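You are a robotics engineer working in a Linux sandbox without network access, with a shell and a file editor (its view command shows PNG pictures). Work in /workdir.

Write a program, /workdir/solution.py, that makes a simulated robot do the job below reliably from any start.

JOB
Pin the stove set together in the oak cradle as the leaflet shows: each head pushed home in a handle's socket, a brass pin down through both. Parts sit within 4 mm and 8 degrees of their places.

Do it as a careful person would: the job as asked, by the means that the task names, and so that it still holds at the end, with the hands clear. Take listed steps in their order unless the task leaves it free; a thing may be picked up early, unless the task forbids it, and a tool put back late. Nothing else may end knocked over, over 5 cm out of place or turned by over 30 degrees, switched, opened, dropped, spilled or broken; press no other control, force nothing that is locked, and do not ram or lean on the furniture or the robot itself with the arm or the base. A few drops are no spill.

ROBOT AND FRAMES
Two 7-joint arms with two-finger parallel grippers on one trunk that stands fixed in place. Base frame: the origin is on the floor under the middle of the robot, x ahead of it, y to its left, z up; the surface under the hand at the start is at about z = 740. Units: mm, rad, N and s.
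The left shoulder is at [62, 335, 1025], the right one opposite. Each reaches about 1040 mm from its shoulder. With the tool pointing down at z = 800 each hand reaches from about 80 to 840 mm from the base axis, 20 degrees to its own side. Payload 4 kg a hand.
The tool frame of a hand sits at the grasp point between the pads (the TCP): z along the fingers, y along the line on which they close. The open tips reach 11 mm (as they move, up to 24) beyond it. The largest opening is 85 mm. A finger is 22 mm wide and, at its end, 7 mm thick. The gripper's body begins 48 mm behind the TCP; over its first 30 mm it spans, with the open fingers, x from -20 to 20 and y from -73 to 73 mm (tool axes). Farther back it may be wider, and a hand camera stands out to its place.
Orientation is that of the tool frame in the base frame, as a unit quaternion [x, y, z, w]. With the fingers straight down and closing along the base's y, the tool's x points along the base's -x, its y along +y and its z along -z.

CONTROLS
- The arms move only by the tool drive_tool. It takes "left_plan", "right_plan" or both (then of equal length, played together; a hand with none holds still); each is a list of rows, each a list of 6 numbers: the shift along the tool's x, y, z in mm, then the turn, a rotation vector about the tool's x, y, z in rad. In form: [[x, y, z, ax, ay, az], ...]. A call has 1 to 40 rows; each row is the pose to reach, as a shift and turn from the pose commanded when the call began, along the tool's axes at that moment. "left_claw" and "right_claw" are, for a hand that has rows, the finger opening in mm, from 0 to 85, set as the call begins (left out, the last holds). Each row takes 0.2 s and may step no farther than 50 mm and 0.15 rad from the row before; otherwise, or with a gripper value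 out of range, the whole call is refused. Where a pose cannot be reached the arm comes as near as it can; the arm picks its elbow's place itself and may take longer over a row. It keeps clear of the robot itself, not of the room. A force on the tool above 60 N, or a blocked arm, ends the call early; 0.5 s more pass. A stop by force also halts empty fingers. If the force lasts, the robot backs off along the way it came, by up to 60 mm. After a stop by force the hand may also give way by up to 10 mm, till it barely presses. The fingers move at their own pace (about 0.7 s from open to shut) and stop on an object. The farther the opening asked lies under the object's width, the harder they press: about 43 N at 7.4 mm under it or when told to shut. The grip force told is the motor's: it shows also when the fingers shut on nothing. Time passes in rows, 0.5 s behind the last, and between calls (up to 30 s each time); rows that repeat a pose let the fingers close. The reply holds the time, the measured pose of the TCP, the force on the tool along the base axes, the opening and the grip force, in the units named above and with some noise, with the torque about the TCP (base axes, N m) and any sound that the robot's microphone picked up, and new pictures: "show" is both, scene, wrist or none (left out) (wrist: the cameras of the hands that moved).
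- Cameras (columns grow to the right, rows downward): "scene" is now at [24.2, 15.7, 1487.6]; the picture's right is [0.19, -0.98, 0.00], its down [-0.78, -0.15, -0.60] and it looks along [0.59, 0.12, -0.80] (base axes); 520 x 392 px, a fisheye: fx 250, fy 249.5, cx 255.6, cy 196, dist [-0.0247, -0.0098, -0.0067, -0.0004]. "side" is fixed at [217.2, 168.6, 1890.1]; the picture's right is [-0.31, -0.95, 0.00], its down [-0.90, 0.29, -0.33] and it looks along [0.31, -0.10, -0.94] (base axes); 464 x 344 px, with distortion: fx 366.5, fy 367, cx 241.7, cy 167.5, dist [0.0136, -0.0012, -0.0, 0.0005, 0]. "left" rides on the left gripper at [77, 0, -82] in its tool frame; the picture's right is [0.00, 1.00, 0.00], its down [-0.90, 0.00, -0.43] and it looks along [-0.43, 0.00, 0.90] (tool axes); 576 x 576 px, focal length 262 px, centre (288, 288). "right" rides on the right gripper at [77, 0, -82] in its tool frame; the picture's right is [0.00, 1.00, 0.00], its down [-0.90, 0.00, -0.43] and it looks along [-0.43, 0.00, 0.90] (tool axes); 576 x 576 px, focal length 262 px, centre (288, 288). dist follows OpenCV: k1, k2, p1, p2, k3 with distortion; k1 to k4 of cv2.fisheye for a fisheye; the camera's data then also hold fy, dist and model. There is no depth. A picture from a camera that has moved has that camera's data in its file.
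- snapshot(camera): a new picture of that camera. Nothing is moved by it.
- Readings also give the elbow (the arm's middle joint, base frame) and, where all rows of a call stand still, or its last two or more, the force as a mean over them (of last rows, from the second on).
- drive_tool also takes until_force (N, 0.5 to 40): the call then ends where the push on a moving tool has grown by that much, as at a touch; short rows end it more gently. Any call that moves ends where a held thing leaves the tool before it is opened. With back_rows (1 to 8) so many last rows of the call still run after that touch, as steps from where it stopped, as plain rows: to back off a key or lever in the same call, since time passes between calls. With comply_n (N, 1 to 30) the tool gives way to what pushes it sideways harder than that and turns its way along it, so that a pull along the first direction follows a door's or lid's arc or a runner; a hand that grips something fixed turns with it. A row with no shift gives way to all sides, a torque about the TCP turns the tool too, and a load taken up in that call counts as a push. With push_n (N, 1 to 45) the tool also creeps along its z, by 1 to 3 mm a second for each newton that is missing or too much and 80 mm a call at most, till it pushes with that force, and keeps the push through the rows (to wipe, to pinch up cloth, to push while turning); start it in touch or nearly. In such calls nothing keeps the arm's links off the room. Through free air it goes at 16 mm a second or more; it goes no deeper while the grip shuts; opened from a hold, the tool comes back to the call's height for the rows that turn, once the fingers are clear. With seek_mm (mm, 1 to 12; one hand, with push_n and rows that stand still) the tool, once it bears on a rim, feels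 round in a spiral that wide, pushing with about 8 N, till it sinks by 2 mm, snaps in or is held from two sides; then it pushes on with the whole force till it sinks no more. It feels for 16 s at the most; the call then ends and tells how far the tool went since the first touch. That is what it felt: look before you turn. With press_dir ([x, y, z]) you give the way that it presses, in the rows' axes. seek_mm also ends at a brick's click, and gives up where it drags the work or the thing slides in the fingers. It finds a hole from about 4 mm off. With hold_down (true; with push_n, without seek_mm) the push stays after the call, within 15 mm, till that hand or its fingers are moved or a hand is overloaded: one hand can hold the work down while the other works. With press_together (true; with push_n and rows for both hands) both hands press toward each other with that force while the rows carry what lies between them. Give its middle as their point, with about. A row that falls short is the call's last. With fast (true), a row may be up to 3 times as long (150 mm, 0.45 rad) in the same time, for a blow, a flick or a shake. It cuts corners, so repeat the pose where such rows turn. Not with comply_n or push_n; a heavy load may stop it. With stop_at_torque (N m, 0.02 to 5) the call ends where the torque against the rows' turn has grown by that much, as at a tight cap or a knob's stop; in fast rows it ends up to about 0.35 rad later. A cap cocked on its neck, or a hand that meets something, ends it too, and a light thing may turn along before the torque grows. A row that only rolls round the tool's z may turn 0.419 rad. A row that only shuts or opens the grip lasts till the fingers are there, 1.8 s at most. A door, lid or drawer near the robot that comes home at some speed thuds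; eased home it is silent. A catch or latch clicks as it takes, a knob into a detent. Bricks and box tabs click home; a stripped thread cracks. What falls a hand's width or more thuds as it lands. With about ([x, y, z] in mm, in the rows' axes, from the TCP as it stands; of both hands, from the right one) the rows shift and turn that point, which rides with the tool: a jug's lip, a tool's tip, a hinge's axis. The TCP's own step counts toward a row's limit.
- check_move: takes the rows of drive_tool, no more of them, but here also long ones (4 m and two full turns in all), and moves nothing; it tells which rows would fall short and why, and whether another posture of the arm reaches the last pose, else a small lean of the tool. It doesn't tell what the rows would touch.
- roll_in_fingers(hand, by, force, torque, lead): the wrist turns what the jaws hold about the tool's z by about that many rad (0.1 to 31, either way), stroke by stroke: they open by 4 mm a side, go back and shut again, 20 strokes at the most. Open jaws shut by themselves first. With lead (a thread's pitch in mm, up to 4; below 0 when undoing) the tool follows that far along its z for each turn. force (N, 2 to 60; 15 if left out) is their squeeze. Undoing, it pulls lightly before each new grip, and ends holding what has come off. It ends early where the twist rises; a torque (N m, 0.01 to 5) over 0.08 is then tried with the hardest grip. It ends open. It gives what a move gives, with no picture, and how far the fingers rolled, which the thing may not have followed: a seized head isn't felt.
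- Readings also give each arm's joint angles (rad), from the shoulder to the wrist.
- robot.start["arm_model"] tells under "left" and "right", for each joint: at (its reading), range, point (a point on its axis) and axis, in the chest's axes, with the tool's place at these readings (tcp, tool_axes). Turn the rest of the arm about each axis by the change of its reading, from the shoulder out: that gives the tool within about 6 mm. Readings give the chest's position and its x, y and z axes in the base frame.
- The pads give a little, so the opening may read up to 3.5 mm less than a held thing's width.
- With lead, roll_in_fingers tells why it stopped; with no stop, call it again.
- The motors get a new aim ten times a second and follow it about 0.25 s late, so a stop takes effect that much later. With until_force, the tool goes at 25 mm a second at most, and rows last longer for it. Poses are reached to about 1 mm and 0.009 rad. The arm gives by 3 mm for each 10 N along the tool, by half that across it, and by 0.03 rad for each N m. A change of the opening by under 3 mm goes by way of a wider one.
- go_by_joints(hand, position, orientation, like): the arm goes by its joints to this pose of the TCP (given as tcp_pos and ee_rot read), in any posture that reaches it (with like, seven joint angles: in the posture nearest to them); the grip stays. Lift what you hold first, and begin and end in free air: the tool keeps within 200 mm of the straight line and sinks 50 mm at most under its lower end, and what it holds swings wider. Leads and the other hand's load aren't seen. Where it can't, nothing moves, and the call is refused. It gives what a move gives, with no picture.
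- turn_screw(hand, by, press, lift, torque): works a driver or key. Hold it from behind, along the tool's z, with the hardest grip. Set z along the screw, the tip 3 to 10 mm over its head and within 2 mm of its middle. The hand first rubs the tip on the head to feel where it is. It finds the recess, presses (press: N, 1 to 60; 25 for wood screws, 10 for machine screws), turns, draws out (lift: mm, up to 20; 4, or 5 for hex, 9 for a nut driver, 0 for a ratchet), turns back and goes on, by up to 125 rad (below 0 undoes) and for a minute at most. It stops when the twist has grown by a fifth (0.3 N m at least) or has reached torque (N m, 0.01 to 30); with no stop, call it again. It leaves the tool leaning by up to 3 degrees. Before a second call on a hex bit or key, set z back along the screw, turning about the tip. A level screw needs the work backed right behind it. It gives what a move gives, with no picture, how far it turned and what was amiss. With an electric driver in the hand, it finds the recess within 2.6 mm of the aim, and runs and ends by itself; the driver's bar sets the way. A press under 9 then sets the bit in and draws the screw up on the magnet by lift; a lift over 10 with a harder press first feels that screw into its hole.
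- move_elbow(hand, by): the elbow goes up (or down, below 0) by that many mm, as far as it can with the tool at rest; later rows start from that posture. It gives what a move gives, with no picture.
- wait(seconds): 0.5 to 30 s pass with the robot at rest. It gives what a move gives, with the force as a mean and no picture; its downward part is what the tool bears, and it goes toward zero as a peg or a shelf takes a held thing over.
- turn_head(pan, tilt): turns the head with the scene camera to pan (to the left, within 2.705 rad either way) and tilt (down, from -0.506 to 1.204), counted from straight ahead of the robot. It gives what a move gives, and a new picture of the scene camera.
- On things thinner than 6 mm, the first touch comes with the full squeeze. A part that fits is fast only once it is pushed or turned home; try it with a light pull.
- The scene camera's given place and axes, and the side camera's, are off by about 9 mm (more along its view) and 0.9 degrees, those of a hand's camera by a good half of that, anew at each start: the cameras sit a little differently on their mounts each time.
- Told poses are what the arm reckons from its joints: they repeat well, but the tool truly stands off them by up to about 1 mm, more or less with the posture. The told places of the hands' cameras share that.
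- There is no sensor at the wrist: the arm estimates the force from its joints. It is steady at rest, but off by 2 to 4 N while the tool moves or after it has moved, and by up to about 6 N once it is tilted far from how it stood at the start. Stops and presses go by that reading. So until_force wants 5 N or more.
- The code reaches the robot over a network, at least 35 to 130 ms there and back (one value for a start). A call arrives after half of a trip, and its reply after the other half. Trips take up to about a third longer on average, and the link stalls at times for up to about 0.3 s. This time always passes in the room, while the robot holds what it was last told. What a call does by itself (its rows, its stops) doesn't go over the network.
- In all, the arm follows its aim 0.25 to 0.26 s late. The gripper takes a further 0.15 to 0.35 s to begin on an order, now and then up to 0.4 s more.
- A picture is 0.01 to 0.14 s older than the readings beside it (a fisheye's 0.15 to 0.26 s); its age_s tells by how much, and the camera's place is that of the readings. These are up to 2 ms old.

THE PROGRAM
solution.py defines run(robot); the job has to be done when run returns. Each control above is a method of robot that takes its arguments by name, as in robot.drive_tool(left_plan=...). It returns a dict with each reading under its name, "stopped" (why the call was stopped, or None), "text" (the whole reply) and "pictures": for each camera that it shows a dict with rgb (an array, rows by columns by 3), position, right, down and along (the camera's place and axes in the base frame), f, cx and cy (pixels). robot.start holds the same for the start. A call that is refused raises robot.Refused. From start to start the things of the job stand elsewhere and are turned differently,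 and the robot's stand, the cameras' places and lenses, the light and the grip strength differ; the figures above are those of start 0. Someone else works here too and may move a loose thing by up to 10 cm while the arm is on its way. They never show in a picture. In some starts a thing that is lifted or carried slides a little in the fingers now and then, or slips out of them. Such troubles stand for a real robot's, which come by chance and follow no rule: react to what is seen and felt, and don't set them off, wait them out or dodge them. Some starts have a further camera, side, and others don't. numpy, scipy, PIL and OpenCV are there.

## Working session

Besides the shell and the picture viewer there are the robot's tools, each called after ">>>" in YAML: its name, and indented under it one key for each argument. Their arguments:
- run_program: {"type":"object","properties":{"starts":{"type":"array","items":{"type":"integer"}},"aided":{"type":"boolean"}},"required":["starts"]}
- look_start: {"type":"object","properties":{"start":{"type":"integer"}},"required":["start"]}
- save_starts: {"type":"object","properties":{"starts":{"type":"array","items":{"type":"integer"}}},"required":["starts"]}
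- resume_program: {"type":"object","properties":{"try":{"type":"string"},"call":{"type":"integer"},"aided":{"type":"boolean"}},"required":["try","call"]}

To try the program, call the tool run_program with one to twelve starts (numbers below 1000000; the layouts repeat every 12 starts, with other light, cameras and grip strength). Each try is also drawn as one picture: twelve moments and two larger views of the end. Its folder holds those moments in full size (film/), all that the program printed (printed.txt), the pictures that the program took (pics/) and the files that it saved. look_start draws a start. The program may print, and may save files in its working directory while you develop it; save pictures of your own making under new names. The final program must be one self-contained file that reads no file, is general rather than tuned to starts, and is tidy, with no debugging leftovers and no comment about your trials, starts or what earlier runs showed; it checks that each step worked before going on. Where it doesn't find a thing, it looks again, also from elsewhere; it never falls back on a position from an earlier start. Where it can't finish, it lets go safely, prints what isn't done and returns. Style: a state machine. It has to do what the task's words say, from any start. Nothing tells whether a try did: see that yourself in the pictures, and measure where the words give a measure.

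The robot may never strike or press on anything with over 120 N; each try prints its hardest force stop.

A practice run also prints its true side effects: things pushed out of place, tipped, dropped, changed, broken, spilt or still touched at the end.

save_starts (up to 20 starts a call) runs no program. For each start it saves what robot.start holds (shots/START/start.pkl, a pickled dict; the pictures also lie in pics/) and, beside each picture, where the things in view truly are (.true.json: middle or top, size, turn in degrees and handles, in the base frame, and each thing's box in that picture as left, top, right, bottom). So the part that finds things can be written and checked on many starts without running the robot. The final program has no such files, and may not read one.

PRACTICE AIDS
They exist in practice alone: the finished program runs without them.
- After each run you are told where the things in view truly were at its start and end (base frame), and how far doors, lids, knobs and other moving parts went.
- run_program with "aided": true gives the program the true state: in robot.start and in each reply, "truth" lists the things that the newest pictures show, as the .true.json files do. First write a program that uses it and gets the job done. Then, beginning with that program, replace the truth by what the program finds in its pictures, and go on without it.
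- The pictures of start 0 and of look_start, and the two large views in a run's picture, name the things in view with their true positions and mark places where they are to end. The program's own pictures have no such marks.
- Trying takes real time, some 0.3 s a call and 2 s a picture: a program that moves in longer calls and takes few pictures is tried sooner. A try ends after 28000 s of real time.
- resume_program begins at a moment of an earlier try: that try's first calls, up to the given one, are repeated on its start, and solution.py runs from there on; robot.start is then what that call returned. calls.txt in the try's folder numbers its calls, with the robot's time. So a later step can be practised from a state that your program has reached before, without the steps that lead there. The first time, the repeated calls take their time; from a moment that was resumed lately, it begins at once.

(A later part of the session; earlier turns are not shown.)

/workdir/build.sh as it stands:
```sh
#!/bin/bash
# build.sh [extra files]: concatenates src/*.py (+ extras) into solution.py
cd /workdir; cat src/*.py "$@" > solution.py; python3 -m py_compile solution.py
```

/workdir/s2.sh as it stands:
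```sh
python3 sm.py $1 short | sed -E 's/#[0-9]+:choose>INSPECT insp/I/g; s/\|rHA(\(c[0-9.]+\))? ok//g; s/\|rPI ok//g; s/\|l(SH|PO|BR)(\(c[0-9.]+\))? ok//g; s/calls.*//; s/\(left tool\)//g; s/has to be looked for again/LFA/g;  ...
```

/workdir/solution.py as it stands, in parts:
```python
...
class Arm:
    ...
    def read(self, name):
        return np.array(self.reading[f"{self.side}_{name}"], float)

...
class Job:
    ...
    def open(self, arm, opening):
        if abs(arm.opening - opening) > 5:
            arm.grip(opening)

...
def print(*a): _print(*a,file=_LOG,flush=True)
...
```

>>> run_program:
  starts: [72,73,74,75,76,77,78,79,80,81,82,83]

```text
start 72: the program ran to its end; ended at 537 s after 250 calls; force stops 0; side effects: none; picture: runs/029_start72/film.png
truly, at the start (base frame, mm): socket handle middle [696.0, -196.0, 751.0], turned 2.0 degrees; poker head middle [433.0, 380.0, 749.0], turned -72.0 degrees; brass pin middle [512.0, -226.0, 770.0], turned -90.0 degrees; socket handle middle [677.0, -272.0, 751.0], turned -6.0 degrees; shovel head middle [629.0, 377.0, 752.0], turned -86.0 degrees; brass pin middle [512.0, -269.0, 771.0], turned -90.0 degrees; socket handle middle [604.0, -382.0, 751.0], turned -5.0 degrees; stove broom head middle [802.0, 537.0, 752.0], turned -87.0 degrees; brass pin middle [513.0, -314.0, 771.0], turned -90.0 degrees
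truly, at the end (base frame, mm): socket handle middle [555.0, -6.0, 786.0], turned -90.0 degrees; poker head middle [568.0, 164.0, 785.0], turned -90.0 degrees; socket handle middle [638.0, -6.0, 786.0], turned -90.0 degrees; shovel head middle [639.0, 161.0, 785.0], turned -90.0 degrees; socket handle middle [742.0, -6.0, 786.0], turned -90.0 degrees; stove broom head middle [743.0, 163.0, 785.0], turned -91.0 degrees
['The stove set is pinned together.\n'] calls 250

start 73: the program ran to its end; ended at 567 s after 273 calls; force stops 0; side effects: none; picture: runs/029_start73/film.png
truly, at the start (base frame, mm): socket handle middle [674.0, -198.0, 751.0], turned -3.0 degrees; poker head middle [522.0, 345.0, 749.0], turned -86.0 degrees; brass pin middle [512.0, -226.0, 770.0], turned -90.0 degrees; socket handle middle [663.0, -262.0, 751.0], turned 0.0 degrees; shovel head middle [626.0, 387.0, 752.0], turned -93.0 degrees; brass pin middle [512.0, -269.0, 771.0], turned -90.0 degrees; socket handle middle [777.0, -344.0, 751.0], turned -10.0 degrees; stove broom head middle [881.0, 406.0, 752.0], turned 137.0 degrees; brass pin middle [513.0, -314.0, 771.0], turned -90.0 degrees; stove set leaflet middle [926.0, 49.0, 873.0], turned -90.0 degrees
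truly, at the end (base frame, mm): socket handle middle [638.0, -6.0, 786.0], turned -90.0 degrees; poker head middle [568.0, 164.0, 785.0], turned -90.0 degrees; socket handle middle [742.0, -6.0, 786.0], turned -90.0 degrees; shovel head middle [639.0, 162.0, 785.0], turned -90.0 degrees; socket handle middle [555.0, -6.0, 786.0], turned -90.0 degrees; stove broom head middle [741.0, 164.0, 785.0], turned -89.0 degrees
['The stove set is pinned together.\n'] calls 273

start 74: the program ran to its end; ended at 497 s after 246 calls; force stops 0; side effects: none; picture: runs/029_start74/film.png
truly, at the start (base frame, mm): socket handle middle [656.0, -124.0, 751.0], turned 5.0 degrees; poker head middle [471.0, 400.0, 749.0], turned -106.0 degrees; brass pin middle [512.0, -176.0, 770.0], turned -90.0 degrees; socket handle middle [742.0, -235.0, 751.0], turned 1.0 degrees; shovel head middle [644.0, 421.0, 752.0], turned -69.0 degrees; brass pin middle [512.0, -219.0, 771.0], turned -90.0 degrees; socket handle middle [648.0, -346.0, 751.0], turned -1.0 degrees; stove broom head middle [803.0, 520.0, 752.0], turned -87.0 degrees; brass pin middle [513.0, -264.0, 771.0], turned -90.0 degrees
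truly, at the end (base frame, mm): socket handle middle [742.0, 44.0, 786.0], turned -90.0 degrees; poker head middle [567.0, 214.0, 785.0], turned -90.0 degrees; socket handle middle [555.0, 44.0, 786.0], turned -90.0 degrees; shovel head middle [639.0, 211.0, 785.0], turned -90.0 degrees; socket handle middle [638.0, 43.0, 786.0], turned -90.0 degrees; stove broom head middle [743.0, 213.0, 785.0], turned -91.0 degrees
['The stove set is pinned together.\n'] calls 246

start 75: the program ran to its end; ended at 568 s after 284 calls; force stops 0; side effects: none; picture: runs/029_start75/film.png
truly, at the start (base frame, mm): socket handle middle [698.0, -159.0, 751.0], turned 2.0 degrees; poker head middle [673.0, 318.0, 749.0], turned -120.0 degrees; brass pin middle [562.0, -226.0, 770.0], turned -90.0 degrees; socket handle middle [752.0, -240.0, 751.0], turned 5.0 degrees; shovel head middle [446.0, 220.0, 752.0], turned 55.0 degrees; brass pin middle [562.0, -270.0, 771.0], turned -90.0 degrees; socket handle middle [717.0, -364.0, 751.0], turned 5.0 degrees; stove broom head middle [856.0, 516.0, 752.0], turned -10.0 degrees; brass pin middle [563.0, -314.0, 771.0], turned -90.0 degrees
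truly, at the end (base frame, mm): socket handle middle [792.0, -6.0, 786.0], turned -90.0 degrees; poker head middle [617.0, 164.0, 785.0], turned -90.0 degrees; socket handle middle [605.0, -6.0, 786.0], turned -90.0 degrees; shovel head middle [689.0, 161.0, 785.0], turned -90.0 degrees; socket handle middle [688.0, -6.0, 786.0], turned -90.0 degrees; stove broom head middle [793.0, 163.0, 785.0], turned -91.0 degrees
['The stove set is pinned together.\n'] calls 284

start 76: the program ran to its end; ended at 623 s after 300 calls; force stops 0; side effects: none; picture: runs/029_start76/film.png
truly, at the start (base frame, mm): socket handle middle [604.0, -116.0, 751.0], turned -8.0 degrees; poker head middle [481.0, 338.0, 749.0], turned -81.0 degrees; brass pin middle [512.0, -176.0, 770.0], turned -90.0 degrees; socket handle middle [674.0, -219.0, 751.0], turned 2.0 degrees; shovel head middle [368.0, 223.0, 752.0], turned 87.0 degrees; brass pin middle [512.0, -219.0, 771.0], turned -90.0 degrees; socket handle middle [586.0, -336.0, 751.0], turned 4.0 degrees; stove broom head middle [754.0, 537.0, 752.0], turned -12.0 degrees; brass pin middle [513.0, -264.0, 771.0], turned -90.0 degrees
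truly, at the end (base frame, mm): socket handle middle [742.0, 44.0, 786.0], turned -90.0 degrees; poker head middle [567.0, 214.0, 785.0], turned -90.0 degrees; socket handle middle [555.0, 44.0, 786.0], turned -90.0 degrees; shovel head middle [638.0, 211.0, 785.0], turned -90.0 degrees; socket handle middle [638.0, 44.0, 786.0], turned -90.0 degrees; stove broom head middle [743.0, 214.0, 785.0], turned -92.0 degrees; brass pin middle [741.0, 138.0, 788.0], turned -60.0 degrees
['The stove set is pinned together.\n'] calls 300

start 77: the program ran to its end; ended at 634 s after 272 calls; force stops 0; side effects: none; picture: runs/029_start77/film.png
truly, at the start (base frame, mm): socket handle middle [700.0, -186.0, 751.0], turned 6.0 degrees; poker head middle [506.0, 417.0, 749.0], turned -81.0 degrees; brass pin middle [512.0, -226.0, 770.0], turned -90.0 degrees; socket handle middle [678.0, -266.0, 751.0], turned 4.0 degrees; shovel head middle [389.0, 444.0, 752.0], turned -94.0 degrees; brass pin middle [512.0, -269.0, 771.0], turned -90.0 degrees; socket handle middle [784.0, -361.0, 751.0], turned -17.0 degrees; stove broom head middle [752.0, 362.0, 752.0], turned 93.0 degrees; brass pin middle [513.0, -314.0, 771.0], turned -90.0 degrees; stove set leaflet middle [929.0, 60.0, 873.0], turned -90.0 degrees
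truly, at the end (base frame, mm): socket handle middle [742.0, -6.0, 786.0], turned -90.0 degrees; poker head middle [567.0, 164.0, 785.0], turned -90.0 degrees; socket handle middle [638.0, -6.0, 786.0], turned -90.0 degrees; shovel head middle [638.0, 161.0, 785.0], turned -90.0 degrees; socket handle middle [555.0, -6.0, 786.0], turned -90.0 degrees; stove broom head middle [743.0, 164.0, 785.0], turned -91.0 degrees
['The stove set is pinned together.\n'] calls 272

start 78: the program ran to its end; ended at 562 s after 273 calls; force stops 0; side effects: none; picture: runs/029_start78/film.png
truly, at the start (base frame, mm): socket handle middle [698.0, -115.0, 751.0], turned -8.0 degrees; poker head middle [454.0, 379.0, 749.0], turned -92.0 degrees; brass pin middle [512.0, -176.0, 770.0], turned -90.0 degrees; socket handle middle [674.0, -206.0, 751.0], turned -1.0 degrees; shovel head middle [625.0, 477.0, 752.0], turned -90.0 degrees; brass pin middle [512.0, -219.0, 771.0], turned -90.0 degrees; socket handle middle [599.0, -319.0, 751.0], turned -5.0 degrees; stove broom head middle [825.0, 481.0, 752.0], turned -18.0 degrees; brass pin middle [513.0, -264.0, 771.0], turned -90.0 degrees
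truly, at the end (base frame, mm): socket handle middle [742.0, 44.0, 786.0], turned -90.0 degrees; poker head middle [568.0, 214.0, 785.0], turned -90.0 degrees; socket handle middle [638.0, 44.0, 786.0], turned -90.0 degrees; shovel head middle [638.0, 212.0, 785.0], turned -90.0 degrees; socket handle middle [555.0, 44.0, 786.0], turned -90.0 degrees; stove broom head middle [743.0, 214.0, 785.0], turned -91.0 degrees; brass pin middle [742.0, 139.0, 788.0], turned -60.0 degrees
['The stove set is pinned together.\n'] calls 273

start 79: the program ran to its end; ended at 581 s after 282 calls; force stops 0; side effects: none; picture: runs/029_start79/film.png
truly, at the start (base frame, mm): socket handle middle [693.0, -259.0, 751.0], turned 6.0 degrees; poker head middle [678.0, 232.0, 749.0], turned -59.0 degrees; brass pin middle [562.0, -326.0, 770.0], turned -90.0 degrees; socket handle middle [704.0, -347.0, 751.0], turned -10.0 degrees; shovel head middle [440.0, 123.0, 752.0], turned 8.0 degrees; brass pin middle [562.0, -369.0, 771.0], turned -90.0 degrees; socket handle middle [752.0, -476.0, 751.0], turned -16.0 degrees; stove broom head middle [931.0, 372.0, 752.0], turned 37.0 degrees; brass pin middle [563.0, -414.0, 771.0], turned -90.0 degrees
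truly, at the end (base frame, mm): socket handle middle [792.0, -106.0, 786.0], turned -90.0 degrees; poker head middle [618.0, 64.0, 785.0], turned -90.0 degrees; socket handle middle [688.0, -106.0, 786.0], turned -90.0 degrees; shovel head middle [688.0, 61.0, 785.0], turned -90.0 degrees; socket handle middle [605.0, -106.0, 786.0], turned -90.0 degrees; stove broom head middle [792.0, 64.0, 785.0], turned -91.0 degrees
['The stove set is pinned together.\n'] calls 282

start 80: the program ran to its end; ended at 537 s after 262 calls; force stops 0; side effects: none; picture: runs/029_start80/film.png
truly, at the start (base frame, mm): socket handle middle [698.0, -107.0, 751.0], turned 1.0 degrees; poker head middle [410.0, 448.0, 749.0], turned -114.0 degrees; brass pin middle [512.0, -176.0, 770.0], turned -90.0 degrees; socket handle middle [772.0, -182.0, 751.0], turned 4.0 degrees; shovel head middle [631.0, 465.0, 752.0], turned -92.0 degrees; brass pin middle [512.0, -219.0, 771.0], turned -90.0 degrees; socket handle middle [743.0, -278.0, 751.0], turned 10.0 degrees; stove broom head middle [859.0, 493.0, 752.0], turned 153.0 degrees; brass pin middle [513.0, -264.0, 771.0], turned -90.0 degrees
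truly, at the end (base frame, mm): socket handle middle [742.0, 43.0, 786.0], turned -90.0 degrees; poker head middle [569.0, 214.0, 785.0], turned -91.0 degrees; socket handle middle [555.0, 44.0, 786.0], turned -90.0 degrees; shovel head middle [638.0, 211.0, 785.0], turned -90.0 degrees; socket handle middle [638.0, 44.0, 786.0], turned -90.0 degrees; stove broom head middle [742.0, 214.0, 785.0], turned -89.0 degrees
['The stove set is pinned together.\n'] calls 262

start 81: the program ran to its end; ended at 591 s after 264 calls; force stops 0; side effects: none; picture: runs/029_start81/film.png
truly, at the start (base frame, mm): socket handle middle [672.0, -175.0, 751.0], turned -1.0 degrees; poker head middle [494.0, 437.0, 749.0], turned -77.0 degrees; brass pin middle [512.0, -226.0, 770.0], turned -90.0 degrees; socket handle middle [724.0, -258.0, 751.0], turned -10.0 degrees; shovel head middle [673.0, 272.0, 752.0], turned -7.0 degrees; brass pin middle [512.0, -269.0, 771.0], turned -90.0 degrees; socket handle middle [694.0, -364.0, 751.0], turned 9.0 degrees; stove broom head middle [883.0, 424.0, 752.0], turned -67.0 degrees; brass pin middle [513.0, -314.0, 771.0], turned -90.0 degrees
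truly, at the end (base frame, mm): socket handle middle [742.0, -6.0, 786.0], turned -90.0 degrees; poker head middle [567.0, 164.0, 785.0], turned -90.0 degrees; brass pin middle [555.0, 88.0, 788.0], turned -120.0 degrees; socket handle middle [555.0, -6.0, 786.0], turned -90.0 degrees; shovel head middle [638.0, 161.0, 785.0], turned -90.0 degrees; socket handle middle [638.0, -6.0, 786.0], turned -90.0 degrees; stove broom head middle [742.0, 164.0, 785.0], turned -91.0 degrees; brass pin middle [741.0, 88.0, 788.0], turned -120.0 degrees
['The stove set is pinned together.\n'] calls 264

start 82: the program ran to its end; ended at 545 s after 263 calls; force stops 0; side effects: none; picture: runs/029_start82/film.png
truly, at the start (base frame, mm): socket handle middle [624.0, -162.0, 751.0], turned 4.0 degrees; poker head middle [536.0, 326.0, 749.0], turned -68.0 degrees; brass pin middle [562.0, -226.0, 770.0], turned -90.0 degrees; socket handle middle [732.0, -281.0, 751.0], turned -1.0 degrees; shovel head middle [709.0, 450.0, 752.0], turned -99.0 degrees; brass pin middle [562.0, -269.0, 771.0], turned -90.0 degrees; socket handle middle [714.0, -390.0, 751.0], turned -3.0 degrees; stove broom head middle [920.0, 502.0, 752.0], turned 35.0 degrees; brass pin middle [563.0, -314.0, 771.0], turned -90.0 degrees
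truly, at the end (base frame, mm): socket handle middle [792.0, -6.0, 786.0], turned -90.0 degrees; poker head middle [618.0, 164.0, 785.0], turned -90.0 degrees; socket handle middle [605.0, -6.0, 786.0], turned -90.0 degrees; shovel head middle [689.0, 161.0, 785.0], turned -90.0 degrees; socket handle middle [688.0, -6.0, 786.0], turned -90.0 degrees; stove broom head middle [793.0, 164.0, 785.0], turned -91.0 degrees
['The stove set is pinned together.\n'] calls 263

start 83: the program ran to its end; ended at 606 s after 279 calls; force stops 0; side effects: none; picture: runs/029_start83/film.png
truly, at the start (base frame, mm): socket handle middle [661.0, -205.0, 751.0], turned -2.0 degrees; poker head middle [516.0, 356.0, 749.0], turned -91.0 degrees; brass pin middle [512.0, -276.0, 770.0], turned -90.0 degrees; socket handle middle [748.0, -307.0, 751.0], turned -3.0 degrees; shovel head middle [657.0, 378.0, 752.0], turned -90.0 degrees; brass pin middle [512.0, -319.0, 771.0], turned -90.0 degrees; socket handle middle [761.0, -428.0, 751.0], turned 13.0 degrees; stove broom head middle [793.0, 387.0, 752.0], turned 105.0 degrees; brass pin middle [513.0, -364.0, 771.0], turned -90.0 degrees
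truly, at the end (base frame, mm): socket handle middle [742.0, -57.0, 786.0], turned -90.0 degrees; poker head middle [567.0, 114.0, 785.0], turned -89.0 degrees; socket handle middle [638.0, -56.0, 786.0], turned -90.0 degrees; shovel head middle [639.0, 111.0, 785.0], turned -90.0 degrees; socket handle middle [555.0, -56.0, 786.0], turned -90.0 degrees; stove broom head middle [743.0, 114.0, 785.0], turned -91.0 degrees
['The stove set is pinned together.\n'] calls 279
```

```bash
cd /workdir && ./s2.sh 029 2>&1 | cut -c1-260; ./build.sh && wc solution.py && grep -n -i -E "truth|dev_|debug|open\(|np\.save|imwrite|pickle|TODO" solution.py; python3 -c "import ast;ast.parse(open('solution.py').read());print('ok')"; tail -40 solution.py
```

```text
start72 S0.88 I I OK 
start73 S0.90 |lBR*stage I #256:choose>INSPECT the broom head in the broom lane LFA the pin in the broom lane LFA insp #261:choose>SEARCH search OK 
start74 S0.93 I I OK 
start75 S0.72 |lBR(c4.6) [-3.7,0.6,1.8] |lBR #132:grip>INSERT ok |lPO*stage I I OK 
start76 S0.90 parts8 #26:choose>SEARCH search |lBR #117:line_up>PUT_ASIDE #122:put_aside>CARRY |lBR [-3.8,0.1,1.3] |lBR #161:grip>INSERT ok I I OK 
start77 S0.82 |lBR STOP103 search I I OK 
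start78 S0.90 |lSH #124:descend>SEARCH search I I OK 
start79 S0.87 |lBR*stage |lPO*stage I I OK 
start80 S0.92 |lBR*stage I I OK 
start81 S0.87 |lSH*stage I I OK 
start82 S0.90 |lBR*stage I I OK 
start83 S0.87 |lBR #125:grip>INSERT ok |lSH #135:descend>SEARCH search I I OK 
 1935 11203 91839 solution.py
1645:        self.open(arm, LOOK_OPENING)
1840:    def open(self, arm, opening):
1847:        self.open(arm, LOOK_OPENING)
1872:                self.open(arm, 85)
ok
        if not scene.update_held(part, view):
            return False
        self.hold = inverse(part.pose) @ self.drift @ arm.pose
        if self.plan.lane and part.kind is not HANDLE and not self.see_handle(view) and part.kind is not PIN:
            self.forget([scene.seated(HANDLE, self.plan.lane)])
            return False
        return True

    # -- moving a held part

    def holding(self):
        return self.plan.arm.opening > 2 and abs(self.plan.arm.opening - self.plan.grip.width) < 6

    def actual_grip(self):
        return replace(self.plan.grip, hold=self.hold)

    def held(self):
        """The pose of the part in the fingers."""
        return self.drift @ self.plan.arm.pose @ inverse(self.hold)

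    def steer(self, pose, **options):
        """Move the working hand to a pose in the scene's frame."""
        return self.plan.arm.move(inverse(self.drift) @ pose, **options)

    def insertion(self):
        """The direction in which the part goes into its seat."""
        return -EZ if self.plan.part.kind is HANDLE else self.plan.goal[:3, 0]

    def ready_pose(self):
        """The part's pose just before it meets its seat."""
        plan, kind, direction = self.plan, self.plan.part.kind, self.insertion()
        pose = entry(plan.part, plan.goal, plan.lane)
        pose = shifted(pose, EZ * {HANDLE: 20.0, PIN: PIN_POINT - 4}.get(kind, 0.3))
        sight_line = pose[:3, 3] - (pose @ self.hold @ plan.arm.mount)[:3, 3]
        across = unit(sight_line - direction * (sight_line @ direction))
        return shifted(pose, across * SECOND_GUESSES[self.tries["insert"]])


def run(robot):
    Job(robot).run()
```

>>> run_program:
  starts: [84,85,86,87,88,89,90,91,92,93,94,95]

```text
start 84: the program ran to its end; ended at 578 s after 267 calls; force stops 0; side effects: none; picture: runs/030_start84/film.png
truly, at the start (base frame, mm): socket handle middle [696.0, -196.0, 751.0], turned 2.0 degrees; poker head middle [433.0, 380.0, 749.0], turned -72.0 degrees; brass pin middle [512.0, -226.0, 770.0], turned -90.0 degrees; socket handle middle [677.0, -272.0, 751.0], turned -6.0 degrees; shovel head middle [629.0, 377.0, 752.0], turned -86.0 degrees; brass pin middle [512.0, -269.0, 771.0], turned -90.0 degrees; socket handle middle [604.0, -382.0, 751.0], turned -5.0 degrees; stove broom head middle [802.0, 537.0, 752.0], turned -87.0 degrees; brass pin middle [513.0, -314.0, 771.0], turned -90.0 degrees
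truly, at the end (base frame, mm): socket handle middle [555.0, -6.0, 786.0], turned -90.0 degrees; poker head middle [567.0, 164.0, 785.0], turned -90.0 degrees; socket handle middle [638.0, -6.0, 786.0], turned -90.0 degrees; shovel head middle [638.0, 161.0, 785.0], turned -90.0 degrees; socket handle middle [742.0, -6.0, 786.0], turned -90.0 degrees; stove broom head middle [742.0, 164.0, 785.0], turned -90.0 degrees
the handle sits in the broom lane
the handle sits in the shovel lane
the handle sits in the poker lane
the broom head sits in the broom lane
the shovel head sits in the shovel lane
the poker head sits in the poker lane
the pin sits in the broom lane
the pin sits in the shovel lane
the pin sits in the poker lane
the broom head in the broom lane has to be looked for again
the pin in the broom lane has to be looked for again
the broom head sits in the broom lane
the pin sits in the broom lane
The stove set is pinned together.

start 85: the program ran to its end; ended at 776 s after 319 calls; force stops 0; side effects: none; picture: runs/030_start85/film.png
truly, at the start (base frame, mm): socket handle middle [674.0, -198.0, 751.0], turned -3.0 degrees; poker head middle [522.0, 345.0, 749.0], turned -86.0 degrees; brass pin middle [512.0, -226.0, 770.0], turned -90.0 degrees; socket handle middle [663.0, -262.0, 751.0], turned 0.0 degrees; shovel head middle [627.0, 386.0, 752.0], turned -93.0 degrees; brass pin middle [512.0, -269.0, 771.0], turned -90.0 degrees; socket handle middle [777.0, -344.0, 751.0], turned -10.0 degrees; stove broom head middle [881.0, 406.0, 752.0], turned 137.0 degrees; brass pin middle [513.0, -314.0, 771.0], turned -90.0 degrees; stove set leaflet middle [926.0, 49.0, 873.0], turned -90.0 degrees
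truly, at the end (base frame, mm): socket handle middle [638.0, -6.0, 786.0], turned -90.0 degrees; poker head middle [569.0, 164.0, 785.0], turned -91.0 degrees; socket handle middle [742.0, -7.0, 786.0], turned -90.0 degrees; shovel head middle [638.0, 162.0, 785.0], turned -90.0 degrees; socket handle middle [555.0, -6.0, 786.0], turned -90.0 degrees; stove broom head middle [744.0, 163.0, 785.0], turned -91.0 degrees
the handle sits in the broom lane
the handle sits in the shovel lane
the handle sits in the poker lane
the broom head isn't in the fingers
the broom head sits in the broom lane
the shovel head sits in the shovel lane
the poker head sits in the poker lane
the pin sits in the broom lane
the pin sits in the shovel lane
the pin sits in the poker lane
The stove set is pinned together.

start 86: the program ran to its end; ended at 515 s after 245 calls; force stops 0; side effects: none; picture: runs/030_start86/film.png
truly, at the start (base frame, mm): socket handle middle [656.0, -124.0, 751.0], turned 5.0 degrees; poker head middle [471.0, 400.0, 749.0], turned -106.0 degrees; brass pin middle [512.0, -176.0, 770.0], turned -90.0 degrees; socket handle middle [742.0, -235.0, 751.0], turned 1.0 degrees; shovel head middle [644.0, 421.0, 752.0], turned -69.0 degrees; brass pin middle [512.0, -219.0, 771.0], turned -90.0 degrees; socket handle middle [648.0, -345.0, 751.0], turned -1.0 degrees; stove broom head middle [803.0, 520.0, 752.0], turned -87.0 degrees; brass pin middle [513.0, -264.0, 771.0], turned -90.0 degrees; stove set leaflet middle [923.0, 104.0, 873.0], turned -90.0 degrees
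truly, at the end (base frame, mm): socket handle middle [742.0, 44.0, 786.0], turned -90.0 degrees; poker head middle [568.0, 214.0, 785.0], turned -90.0 degrees; socket handle middle [556.0, 44.0, 786.0], turned -90.0 degrees; shovel head middle [639.0, 211.0, 785.0], turned -90.0 degrees; socket handle middle [638.0, 44.0, 786.0], turned -90.0 degrees; stove broom head middle [744.0, 213.0, 785.0], turned -91.0 degrees
the handle sits in the broom lane
the handle sits in the shovel lane
the handle sits in the poker lane
the broom head sits in the broom lane
the shovel head sits in the shovel lane
the poker head sits in the poker lane
the pin sits in the broom lane
the pin sits in the shovel lane
the pin sits in the poker lane
The stove set is pinned together.

start 87: the program ran to its end; ended at 633 s after 275 calls; force stops 0; side effects: none; picture: runs/030_start87/film.png
truly, at the start (base frame, mm): socket handle middle [698.0, -159.0, 751.0], turned 2.0 degrees; poker head middle [673.0, 318.0, 749.0], turned -120.0 degrees; brass pin middle [562.0, -226.0, 770.0], turned -90.0 degrees; socket handle middle [753.0, -240.0, 751.0], turned 5.0 degrees; shovel head middle [445.0, 220.0, 752.0], turned 55.0 degrees; brass pin middle [562.0, -269.0, 771.0], turned -90.0 degrees; socket handle middle [717.0, -364.0, 751.0], turned 5.0 degrees; stove broom head middle [856.0, 516.0, 752.0], turned -10.0 degrees; brass pin middle [563.0, -314.0, 771.0], turned -90.0 degrees
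truly, at the end (base frame, mm): socket handle middle [792.0, -6.0, 786.0], turned -90.0 degrees; poker head middle [618.0, 164.0, 785.0], turned -90.0 degrees; brass pin middle [606.0, 88.0, 788.0], turned -119.0 degrees; socket handle middle [605.0, -6.0, 786.0], turned -90.0 degrees; shovel head middle [690.0, 162.0, 785.0], turned -91.0 degrees; brass pin middle [689.0, 89.0, 788.0], turned -120.0 degrees; socket handle middle [689.0, -6.0, 786.0], turned -90.0 degrees; stove broom head middle [793.0, 164.0, 785.0], turned -91.0 degrees; brass pin middle [791.0, 88.0, 788.0], turned -45.0 degrees
the handle sits in the broom lane
the handle sits in the shovel lane
the handle sits in the poker lane
the broom head sits in the broom lane
the shovel head sits in the shovel lane
the poker head sits in the poker lane
the pin sits in the broom lane
the pin sits in the shovel lane
the pin sits in the poker lane
The stove set is pinned together.

start 88: the program ran to its end; ended at 526 s after 267 calls; force stops 0; side effects: none; picture: runs/030_start88/film.png
truly, at the start (base frame, mm): socket handle middle [604.0, -116.0, 751.0], turned -8.0 degrees; poker head middle [481.0, 338.0, 749.0], turned -81.0 degrees; brass pin middle [512.0, -176.0, 770.0], turned -90.0 degrees; socket handle middle [674.0, -219.0, 751.0], turned 2.0 degrees; shovel head middle [368.0, 222.0, 752.0], turned 87.0 degrees; brass pin middle [512.0, -219.0, 771.0], turned -90.0 degrees; socket handle middle [586.0, -336.0, 751.0], turned 4.0 degrees; stove broom head middle [754.0, 537.0, 752.0], turned -12.0 degrees; brass pin middle [513.0, -264.0, 771.0], turned -90.0 degrees
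truly, at the end (base frame, mm): socket handle middle [742.0, 44.0, 786.0], turned -90.0 degrees; poker head middle [568.0, 214.0, 785.0], turned -91.0 degrees; socket handle middle [555.0, 44.0, 786.0], turned -90.0 degrees; shovel head middle [639.0, 211.0, 785.0], turned -90.0 degrees; socket handle middle [638.0, 44.0, 786.0], turned -90.0 degrees; stove broom head middle [745.0, 213.0, 785.0], turned -92.0 degrees
the handle sits in the broom lane
the handle sits in the shovel lane
the handle sits in the poker lane
the broom head sits in the broom lane
the shovel head sits in the shovel lane
the poker head sits in the poker lane
the pin sits in the broom lane
the pin sits in the shovel lane
the pin sits in the poker lane
The stove set is pinned together.

start 89: the program ran to its end; ended at 556 s after 267 calls; force stops 0; side effects: none; picture: runs/030_start89/film.png
truly, at the start (base frame, mm): socket handle middle [700.0, -186.0, 751.0], turned 6.0 degrees; poker head middle [506.0, 417.0, 749.0], turned -81.0 degrees; brass pin middle [512.0, -226.0, 770.0], turned -90.0 degrees; socket handle middle [678.0, -266.0, 751.0], turned 4.0 degrees; shovel head middle [389.0, 444.0, 752.0], turned -94.0 degrees; brass pin middle [512.0, -269.0, 771.0], turned -90.0 degrees; socket handle middle [784.0, -361.0, 751.0], turned -17.0 degrees; stove broom head middle [752.0, 362.0, 752.0], turned 93.0 degrees; brass pin middle [513.0, -314.0, 771.0], turned -90.0 degrees
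truly, at the end (base frame, mm): socket handle middle [742.0, -6.0, 786.0], turned -90.0 degrees; poker head middle [568.0, 164.0, 785.0], turned -90.0 degrees; brass pin middle [556.0, 88.0, 788.0], turned -120.0 degrees; socket handle middle [638.0, -6.0, 786.0], turned -90.0 degrees; shovel head middle [638.0, 162.0, 785.0], turned -90.0 degrees; brass pin middle [638.0, 88.0, 788.0], turned -120.0 degrees; socket handle middle [555.0, -6.0, 786.0], turned -90.0 degrees; stove broom head middle [743.0, 163.0, 785.0], turned -90.0 degrees; brass pin middle [743.0, 88.0, 788.0], turned -120.0 degrees
the handle sits in the broom lane
the handle sits in the shovel lane
the handle sits in the poker lane
the broom head sits in the broom lane
the shovel head sits in the shovel lane
the poker head sits in the poker lane
the pin sits in the broom lane
the pin sits in the shovel lane
the pin sits in the poker lane
The stove set is pinned together.

start 90: the program ran to its end; ended at 793 s after 373 calls; force stops 0; side effects: none; picture: runs/030_start90/film.png
truly, at the start (base frame, mm): socket handle middle [698.0, -115.0, 751.0], turned -8.0 degrees; poker head middle [454.0, 379.0, 749.0], turned -92.0 degrees; brass pin middle [512.0, -176.0, 770.0], turned -90.0 degrees; socket handle middle [674.0, -206.0, 751.0], turned -1.0 degrees; shovel head middle [625.0, 476.0, 752.0], turned -90.0 degrees; brass pin middle [512.0, -219.0, 771.0], turned -90.0 degrees; socket handle middle [599.0, -319.0, 751.0], turned -5.0 degrees; stove broom head middle [825.0, 481.0, 752.0], turned -18.0 degrees; brass pin middle [513.0, -264.0, 771.0], turned -90.0 degrees
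truly, at the end (base frame, mm): socket handle middle [742.0, 43.0, 786.0], turned -90.0 degrees; poker head middle [567.0, 214.0, 785.0], turned -90.0 degrees; brass pin middle [554.0, 138.0, 788.0], turned -89.0 degrees; socket handle middle [639.0, 44.0, 786.0], turned -90.0 degrees; shovel head middle [638.0, 211.0, 785.0], turned -89.0 degrees; brass pin middle [638.0, 138.0, 788.0], turned -89.0 degrees; socket handle middle [555.0, 43.0, 786.0], turned -90.0 degrees; stove broom head middle [743.0, 214.0, 785.0], turned -92.0 degrees; brass pin middle [741.0, 138.0, 788.0], turned -62.0 degrees
the handle sits in the broom lane
the handle isn't in the fingers
the handle sits in the shovel lane
the handle sits in the poker lane
the broom head isn't in the fingers
the broom head isn't in the fingers
the broom head sits in the broom lane
the shovel head sits in the shovel lane
the poker head sits in the poker lane
the pin sits in the broom lane
the pin sits in the shovel lane
the pin sits in the poker lane
The stove set is pinned together.

start 91: the program ran to its end; ended at 829 s after 398 calls; force stops 0; side effects: none; picture: runs/030_start91/film.png
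truly, at the start (base frame, mm): socket handle middle [693.0, -259.0, 751.0], turned 6.0 degrees; poker head middle [678.0, 232.0, 749.0], turned -59.0 degrees; brass pin middle [562.0, -326.0, 770.0], turned -90.0 degrees; socket handle middle [704.0, -347.0, 751.0], turned -10.0 degrees; shovel head middle [440.0, 123.0, 752.0], turned 8.0 degrees; brass pin middle [562.0, -369.0, 771.0], turned -90.0 degrees; socket handle middle [752.0, -476.0, 751.0], turned -16.0 degrees; stove broom head middle [931.0, 372.0, 752.0], turned 37.0 degrees; brass pin middle [563.0, -414.0, 771.0], turned -90.0 degrees
truly, at the end (base frame, mm): socket handle middle [792.0, -106.0, 786.0], turned -90.0 degrees; poker head middle [618.0, 64.0, 785.0], turned -90.0 degrees; socket handle middle [688.0, -106.0, 786.0], turned -90.0 degrees; shovel head middle [689.0, 61.0, 785.0], turned -90.0 degrees; socket handle middle [605.0, -106.0, 786.0], turned -90.0 degrees; stove broom head middle [793.0, 64.0, 785.0], turned -91.0 degrees
the handle sits in the broom lane
the handle sits in the shovel lane
the handle sits in the poker lane
the broom head isn't in the fingers
the broom head sits in the broom lane
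the shovel head isn't in the fingers
the shovel head sits in the shovel lane
the poker head sits in the poker lane
the pin isn't in the fingers
the pin sits in the broom lane
the pin sits in the shovel lane
the pin isn't in the fingers
the pin sits in the poker lane
The stove set is pinned together.

start 92: the program ran to its end; ended at 753 s after 313 calls; force stops 0; side effects: none; picture: runs/030_start92/film.png
truly, at the start (base frame, mm): socket handle middle [698.0, -107.0, 751.0], turned 1.0 degrees; poker head middle [410.0, 448.0, 749.0], turned -114.0 degrees; brass pin middle [512.0, -176.0, 770.0], turned -90.0 degrees; socket handle middle [772.0, -182.0, 751.0], turned 4.0 degrees; shovel head middle [631.0, 465.0, 752.0], turned -92.0 degrees; brass pin middle [512.0, -219.0, 771.0], turned -90.0 degrees; socket handle middle [743.0, -278.0, 751.0], turned 10.0 degrees; stove broom head middle [859.0, 493.0, 752.0], turned 153.0 degrees; brass pin middle [513.0, -264.0, 771.0], turned -90.0 degrees
truly, at the end (base frame, mm): socket handle middle [742.0, 44.0, 786.0], turned -90.0 degrees; poker head middle [567.0, 214.0, 785.0], turned -90.0 degrees; brass pin middle [638.0, 139.0, 788.0], turned -89.0 degrees; socket handle middle [555.0, 44.0, 786.0], turned -90.0 degrees; shovel head middle [638.0, 212.0, 785.0], turned -90.0 degrees; brass pin middle [534.0, -193.0, 745.0], turned -1.0 degrees; socket handle middle [638.0, 44.0, 786.0], turned -90.0 degrees; stove broom head middle [743.0, 214.0, 785.0], turned -91.0 degrees; brass pin middle [742.0, 138.0, 788.0], turned -61.0 degrees
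the handle sits in the broom lane
the handle sits in the shovel lane
the handle sits in the poker lane
the broom head sits in the broom lane
the shovel head sits in the shovel lane
the poker head sits in the poker lane
the pin sits in the broom lane
the pin isn't in the fingers
the pin sits in the shovel lane
Not done: pin in the poker lane

start 93: the program ran to its end; ended at 581 s after 291 calls; force stops 0; side effects: none; picture: runs/030_start93/film.png
truly, at the start (base frame, mm): socket handle middle [672.0, -175.0, 751.0], turned -1.0 degrees; poker head middle [494.0, 437.0, 749.0], turned -77.0 degrees; brass pin middle [512.0, -226.0, 770.0], turned -90.0 degrees; socket handle middle [724.0, -258.0, 751.0], turned -10.0 degrees; shovel head middle [673.0, 272.0, 752.0], turned -7.0 degrees; brass pin middle [512.0, -269.0, 771.0], turned -90.0 degrees; socket handle middle [694.0, -364.0, 751.0], turned 9.0 degrees; stove broom head middle [883.0, 424.0, 752.0], turned -67.0 degrees; brass pin middle [513.0, -314.0, 771.0], turned -90.0 degrees
truly, at the end (base frame, mm): socket handle middle [742.0, -6.0, 786.0], turned -90.0 degrees; poker head middle [567.0, 164.0, 785.0], turned -90.0 degrees; socket handle middle [638.0, -6.0, 786.0], turned -90.0 degrees; shovel head middle [637.0, 161.0, 785.0], turned -90.0 degrees; socket handle middle [555.0, -6.0, 786.0], turned -90.0 degrees; stove broom head middle [744.0, 164.0, 785.0], turned -91.0 degrees; brass pin middle [743.0, 88.0, 788.0], turned -118.0 degrees
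the handle sits in the broom lane
the handle sits in the shovel lane
the handle sits in the poker lane
the broom head sits in the broom lane
the shovel head sits in the shovel lane
the poker head isn't in the fingers
the poker head sits in the poker lane
the pin sits in the broom lane
the pin sits in the shovel lane
the pin sits in the poker lane
The stove set is pinned together.

start 94: the program ran to its end; ended at 580 s after 271 calls; force stops 0; side effects: none; picture: runs/030_start94/film.png
truly, at the start (base frame, mm): socket handle middle [624.0, -162.0, 751.0], turned 4.0 degrees; poker head middle [536.0, 326.0, 749.0], turned -68.0 degrees; brass pin middle [562.0, -226.0, 770.0], turned -90.0 degrees; socket handle middle [732.0, -282.0, 751.0], turned -1.0 degrees; shovel head middle [709.0, 450.0, 752.0], turned -99.0 degrees; brass pin middle [562.0, -270.0, 771.0], turned -90.0 degrees; socket handle middle [714.0, -390.0, 751.0], turned -3.0 degrees; stove broom head middle [920.0, 502.0, 752.0], turned 35.0 degrees; brass pin middle [563.0, -314.0, 771.0], turned -90.0 degrees
truly, at the end (base frame, mm): socket handle middle [793.0, -6.0, 786.0], turned -90.0 degrees; poker head middle [618.0, 164.0, 785.0], turned -90.0 degrees; socket handle middle [605.0, -7.0, 786.0], turned -90.0 degrees; shovel head middle [689.0, 161.0, 785.0], turned -90.0 degrees; socket handle middle [688.0, -7.0, 786.0], turned -90.0 degrees; stove broom head middle [794.0, 164.0, 785.0], turned -91.0 degrees
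the handle sits in the broom lane
the handle sits in the shovel lane
the handle sits in the poker lane
the broom head sits in the broom lane
the shovel head sits in the shovel lane
the poker head sits in the poker lane
the pin sits in the broom lane
the pin sits in the shovel lane
the pin sits in the poker lane
The stove set is pinned together.

start 95: the program ran to its end; ended at 554 s after 258 calls; force stops 0; side effects: none; picture: runs/030_start95/film.png
truly, at the start (base frame, mm): socket handle middle [661.0, -204.0, 751.0], turned -2.0 degrees; poker head middle [516.0, 356.0, 749.0], turned -91.0 degrees; brass pin middle [512.0, -276.0, 770.0], turned -90.0 degrees; socket handle middle [748.0, -307.0, 751.0], turned -3.0 degrees; shovel head middle [657.0, 378.0, 752.0], turned -90.0 degrees; brass pin middle [512.0, -319.0, 771.0], turned -90.0 degrees; socket handle middle [761.0, -428.0, 751.0], turned 13.0 degrees; stove broom head middle [793.0, 387.0, 752.0], turned 105.0 degrees; brass pin middle [513.0, -364.0, 771.0], turned -90.0 degrees
truly, at the end (base frame, mm): socket handle middle [742.0, -56.0, 786.0], turned -90.0 degrees; poker head middle [568.0, 114.0, 785.0], turned -90.0 degrees; brass pin middle [556.0, 38.0, 788.0], turned -119.0 degrees; socket handle middle [555.0, -56.0, 786.0], turned -90.0 degrees; shovel head middle [638.0, 111.0, 785.0], turned -90.0 degrees; socket handle middle [638.0, -56.0, 786.0], turned -90.0 degrees; stove broom head middle [744.0, 114.0, 785.0], turned -91.0 degrees; brass pin middle [743.0, 39.0, 788.0], turned -118.0 degrees
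the handle sits in the broom lane
the handle sits in the shovel lane
the handle sits in the poker lane
the broom head sits in the broom lane
the shovel head sits in the shovel lane
the poker head sits in the poker lane
the pin sits in the broom lane
the pin sits in the shovel lane
the pin sits in the poker lane
The stove set is pinned together.
```

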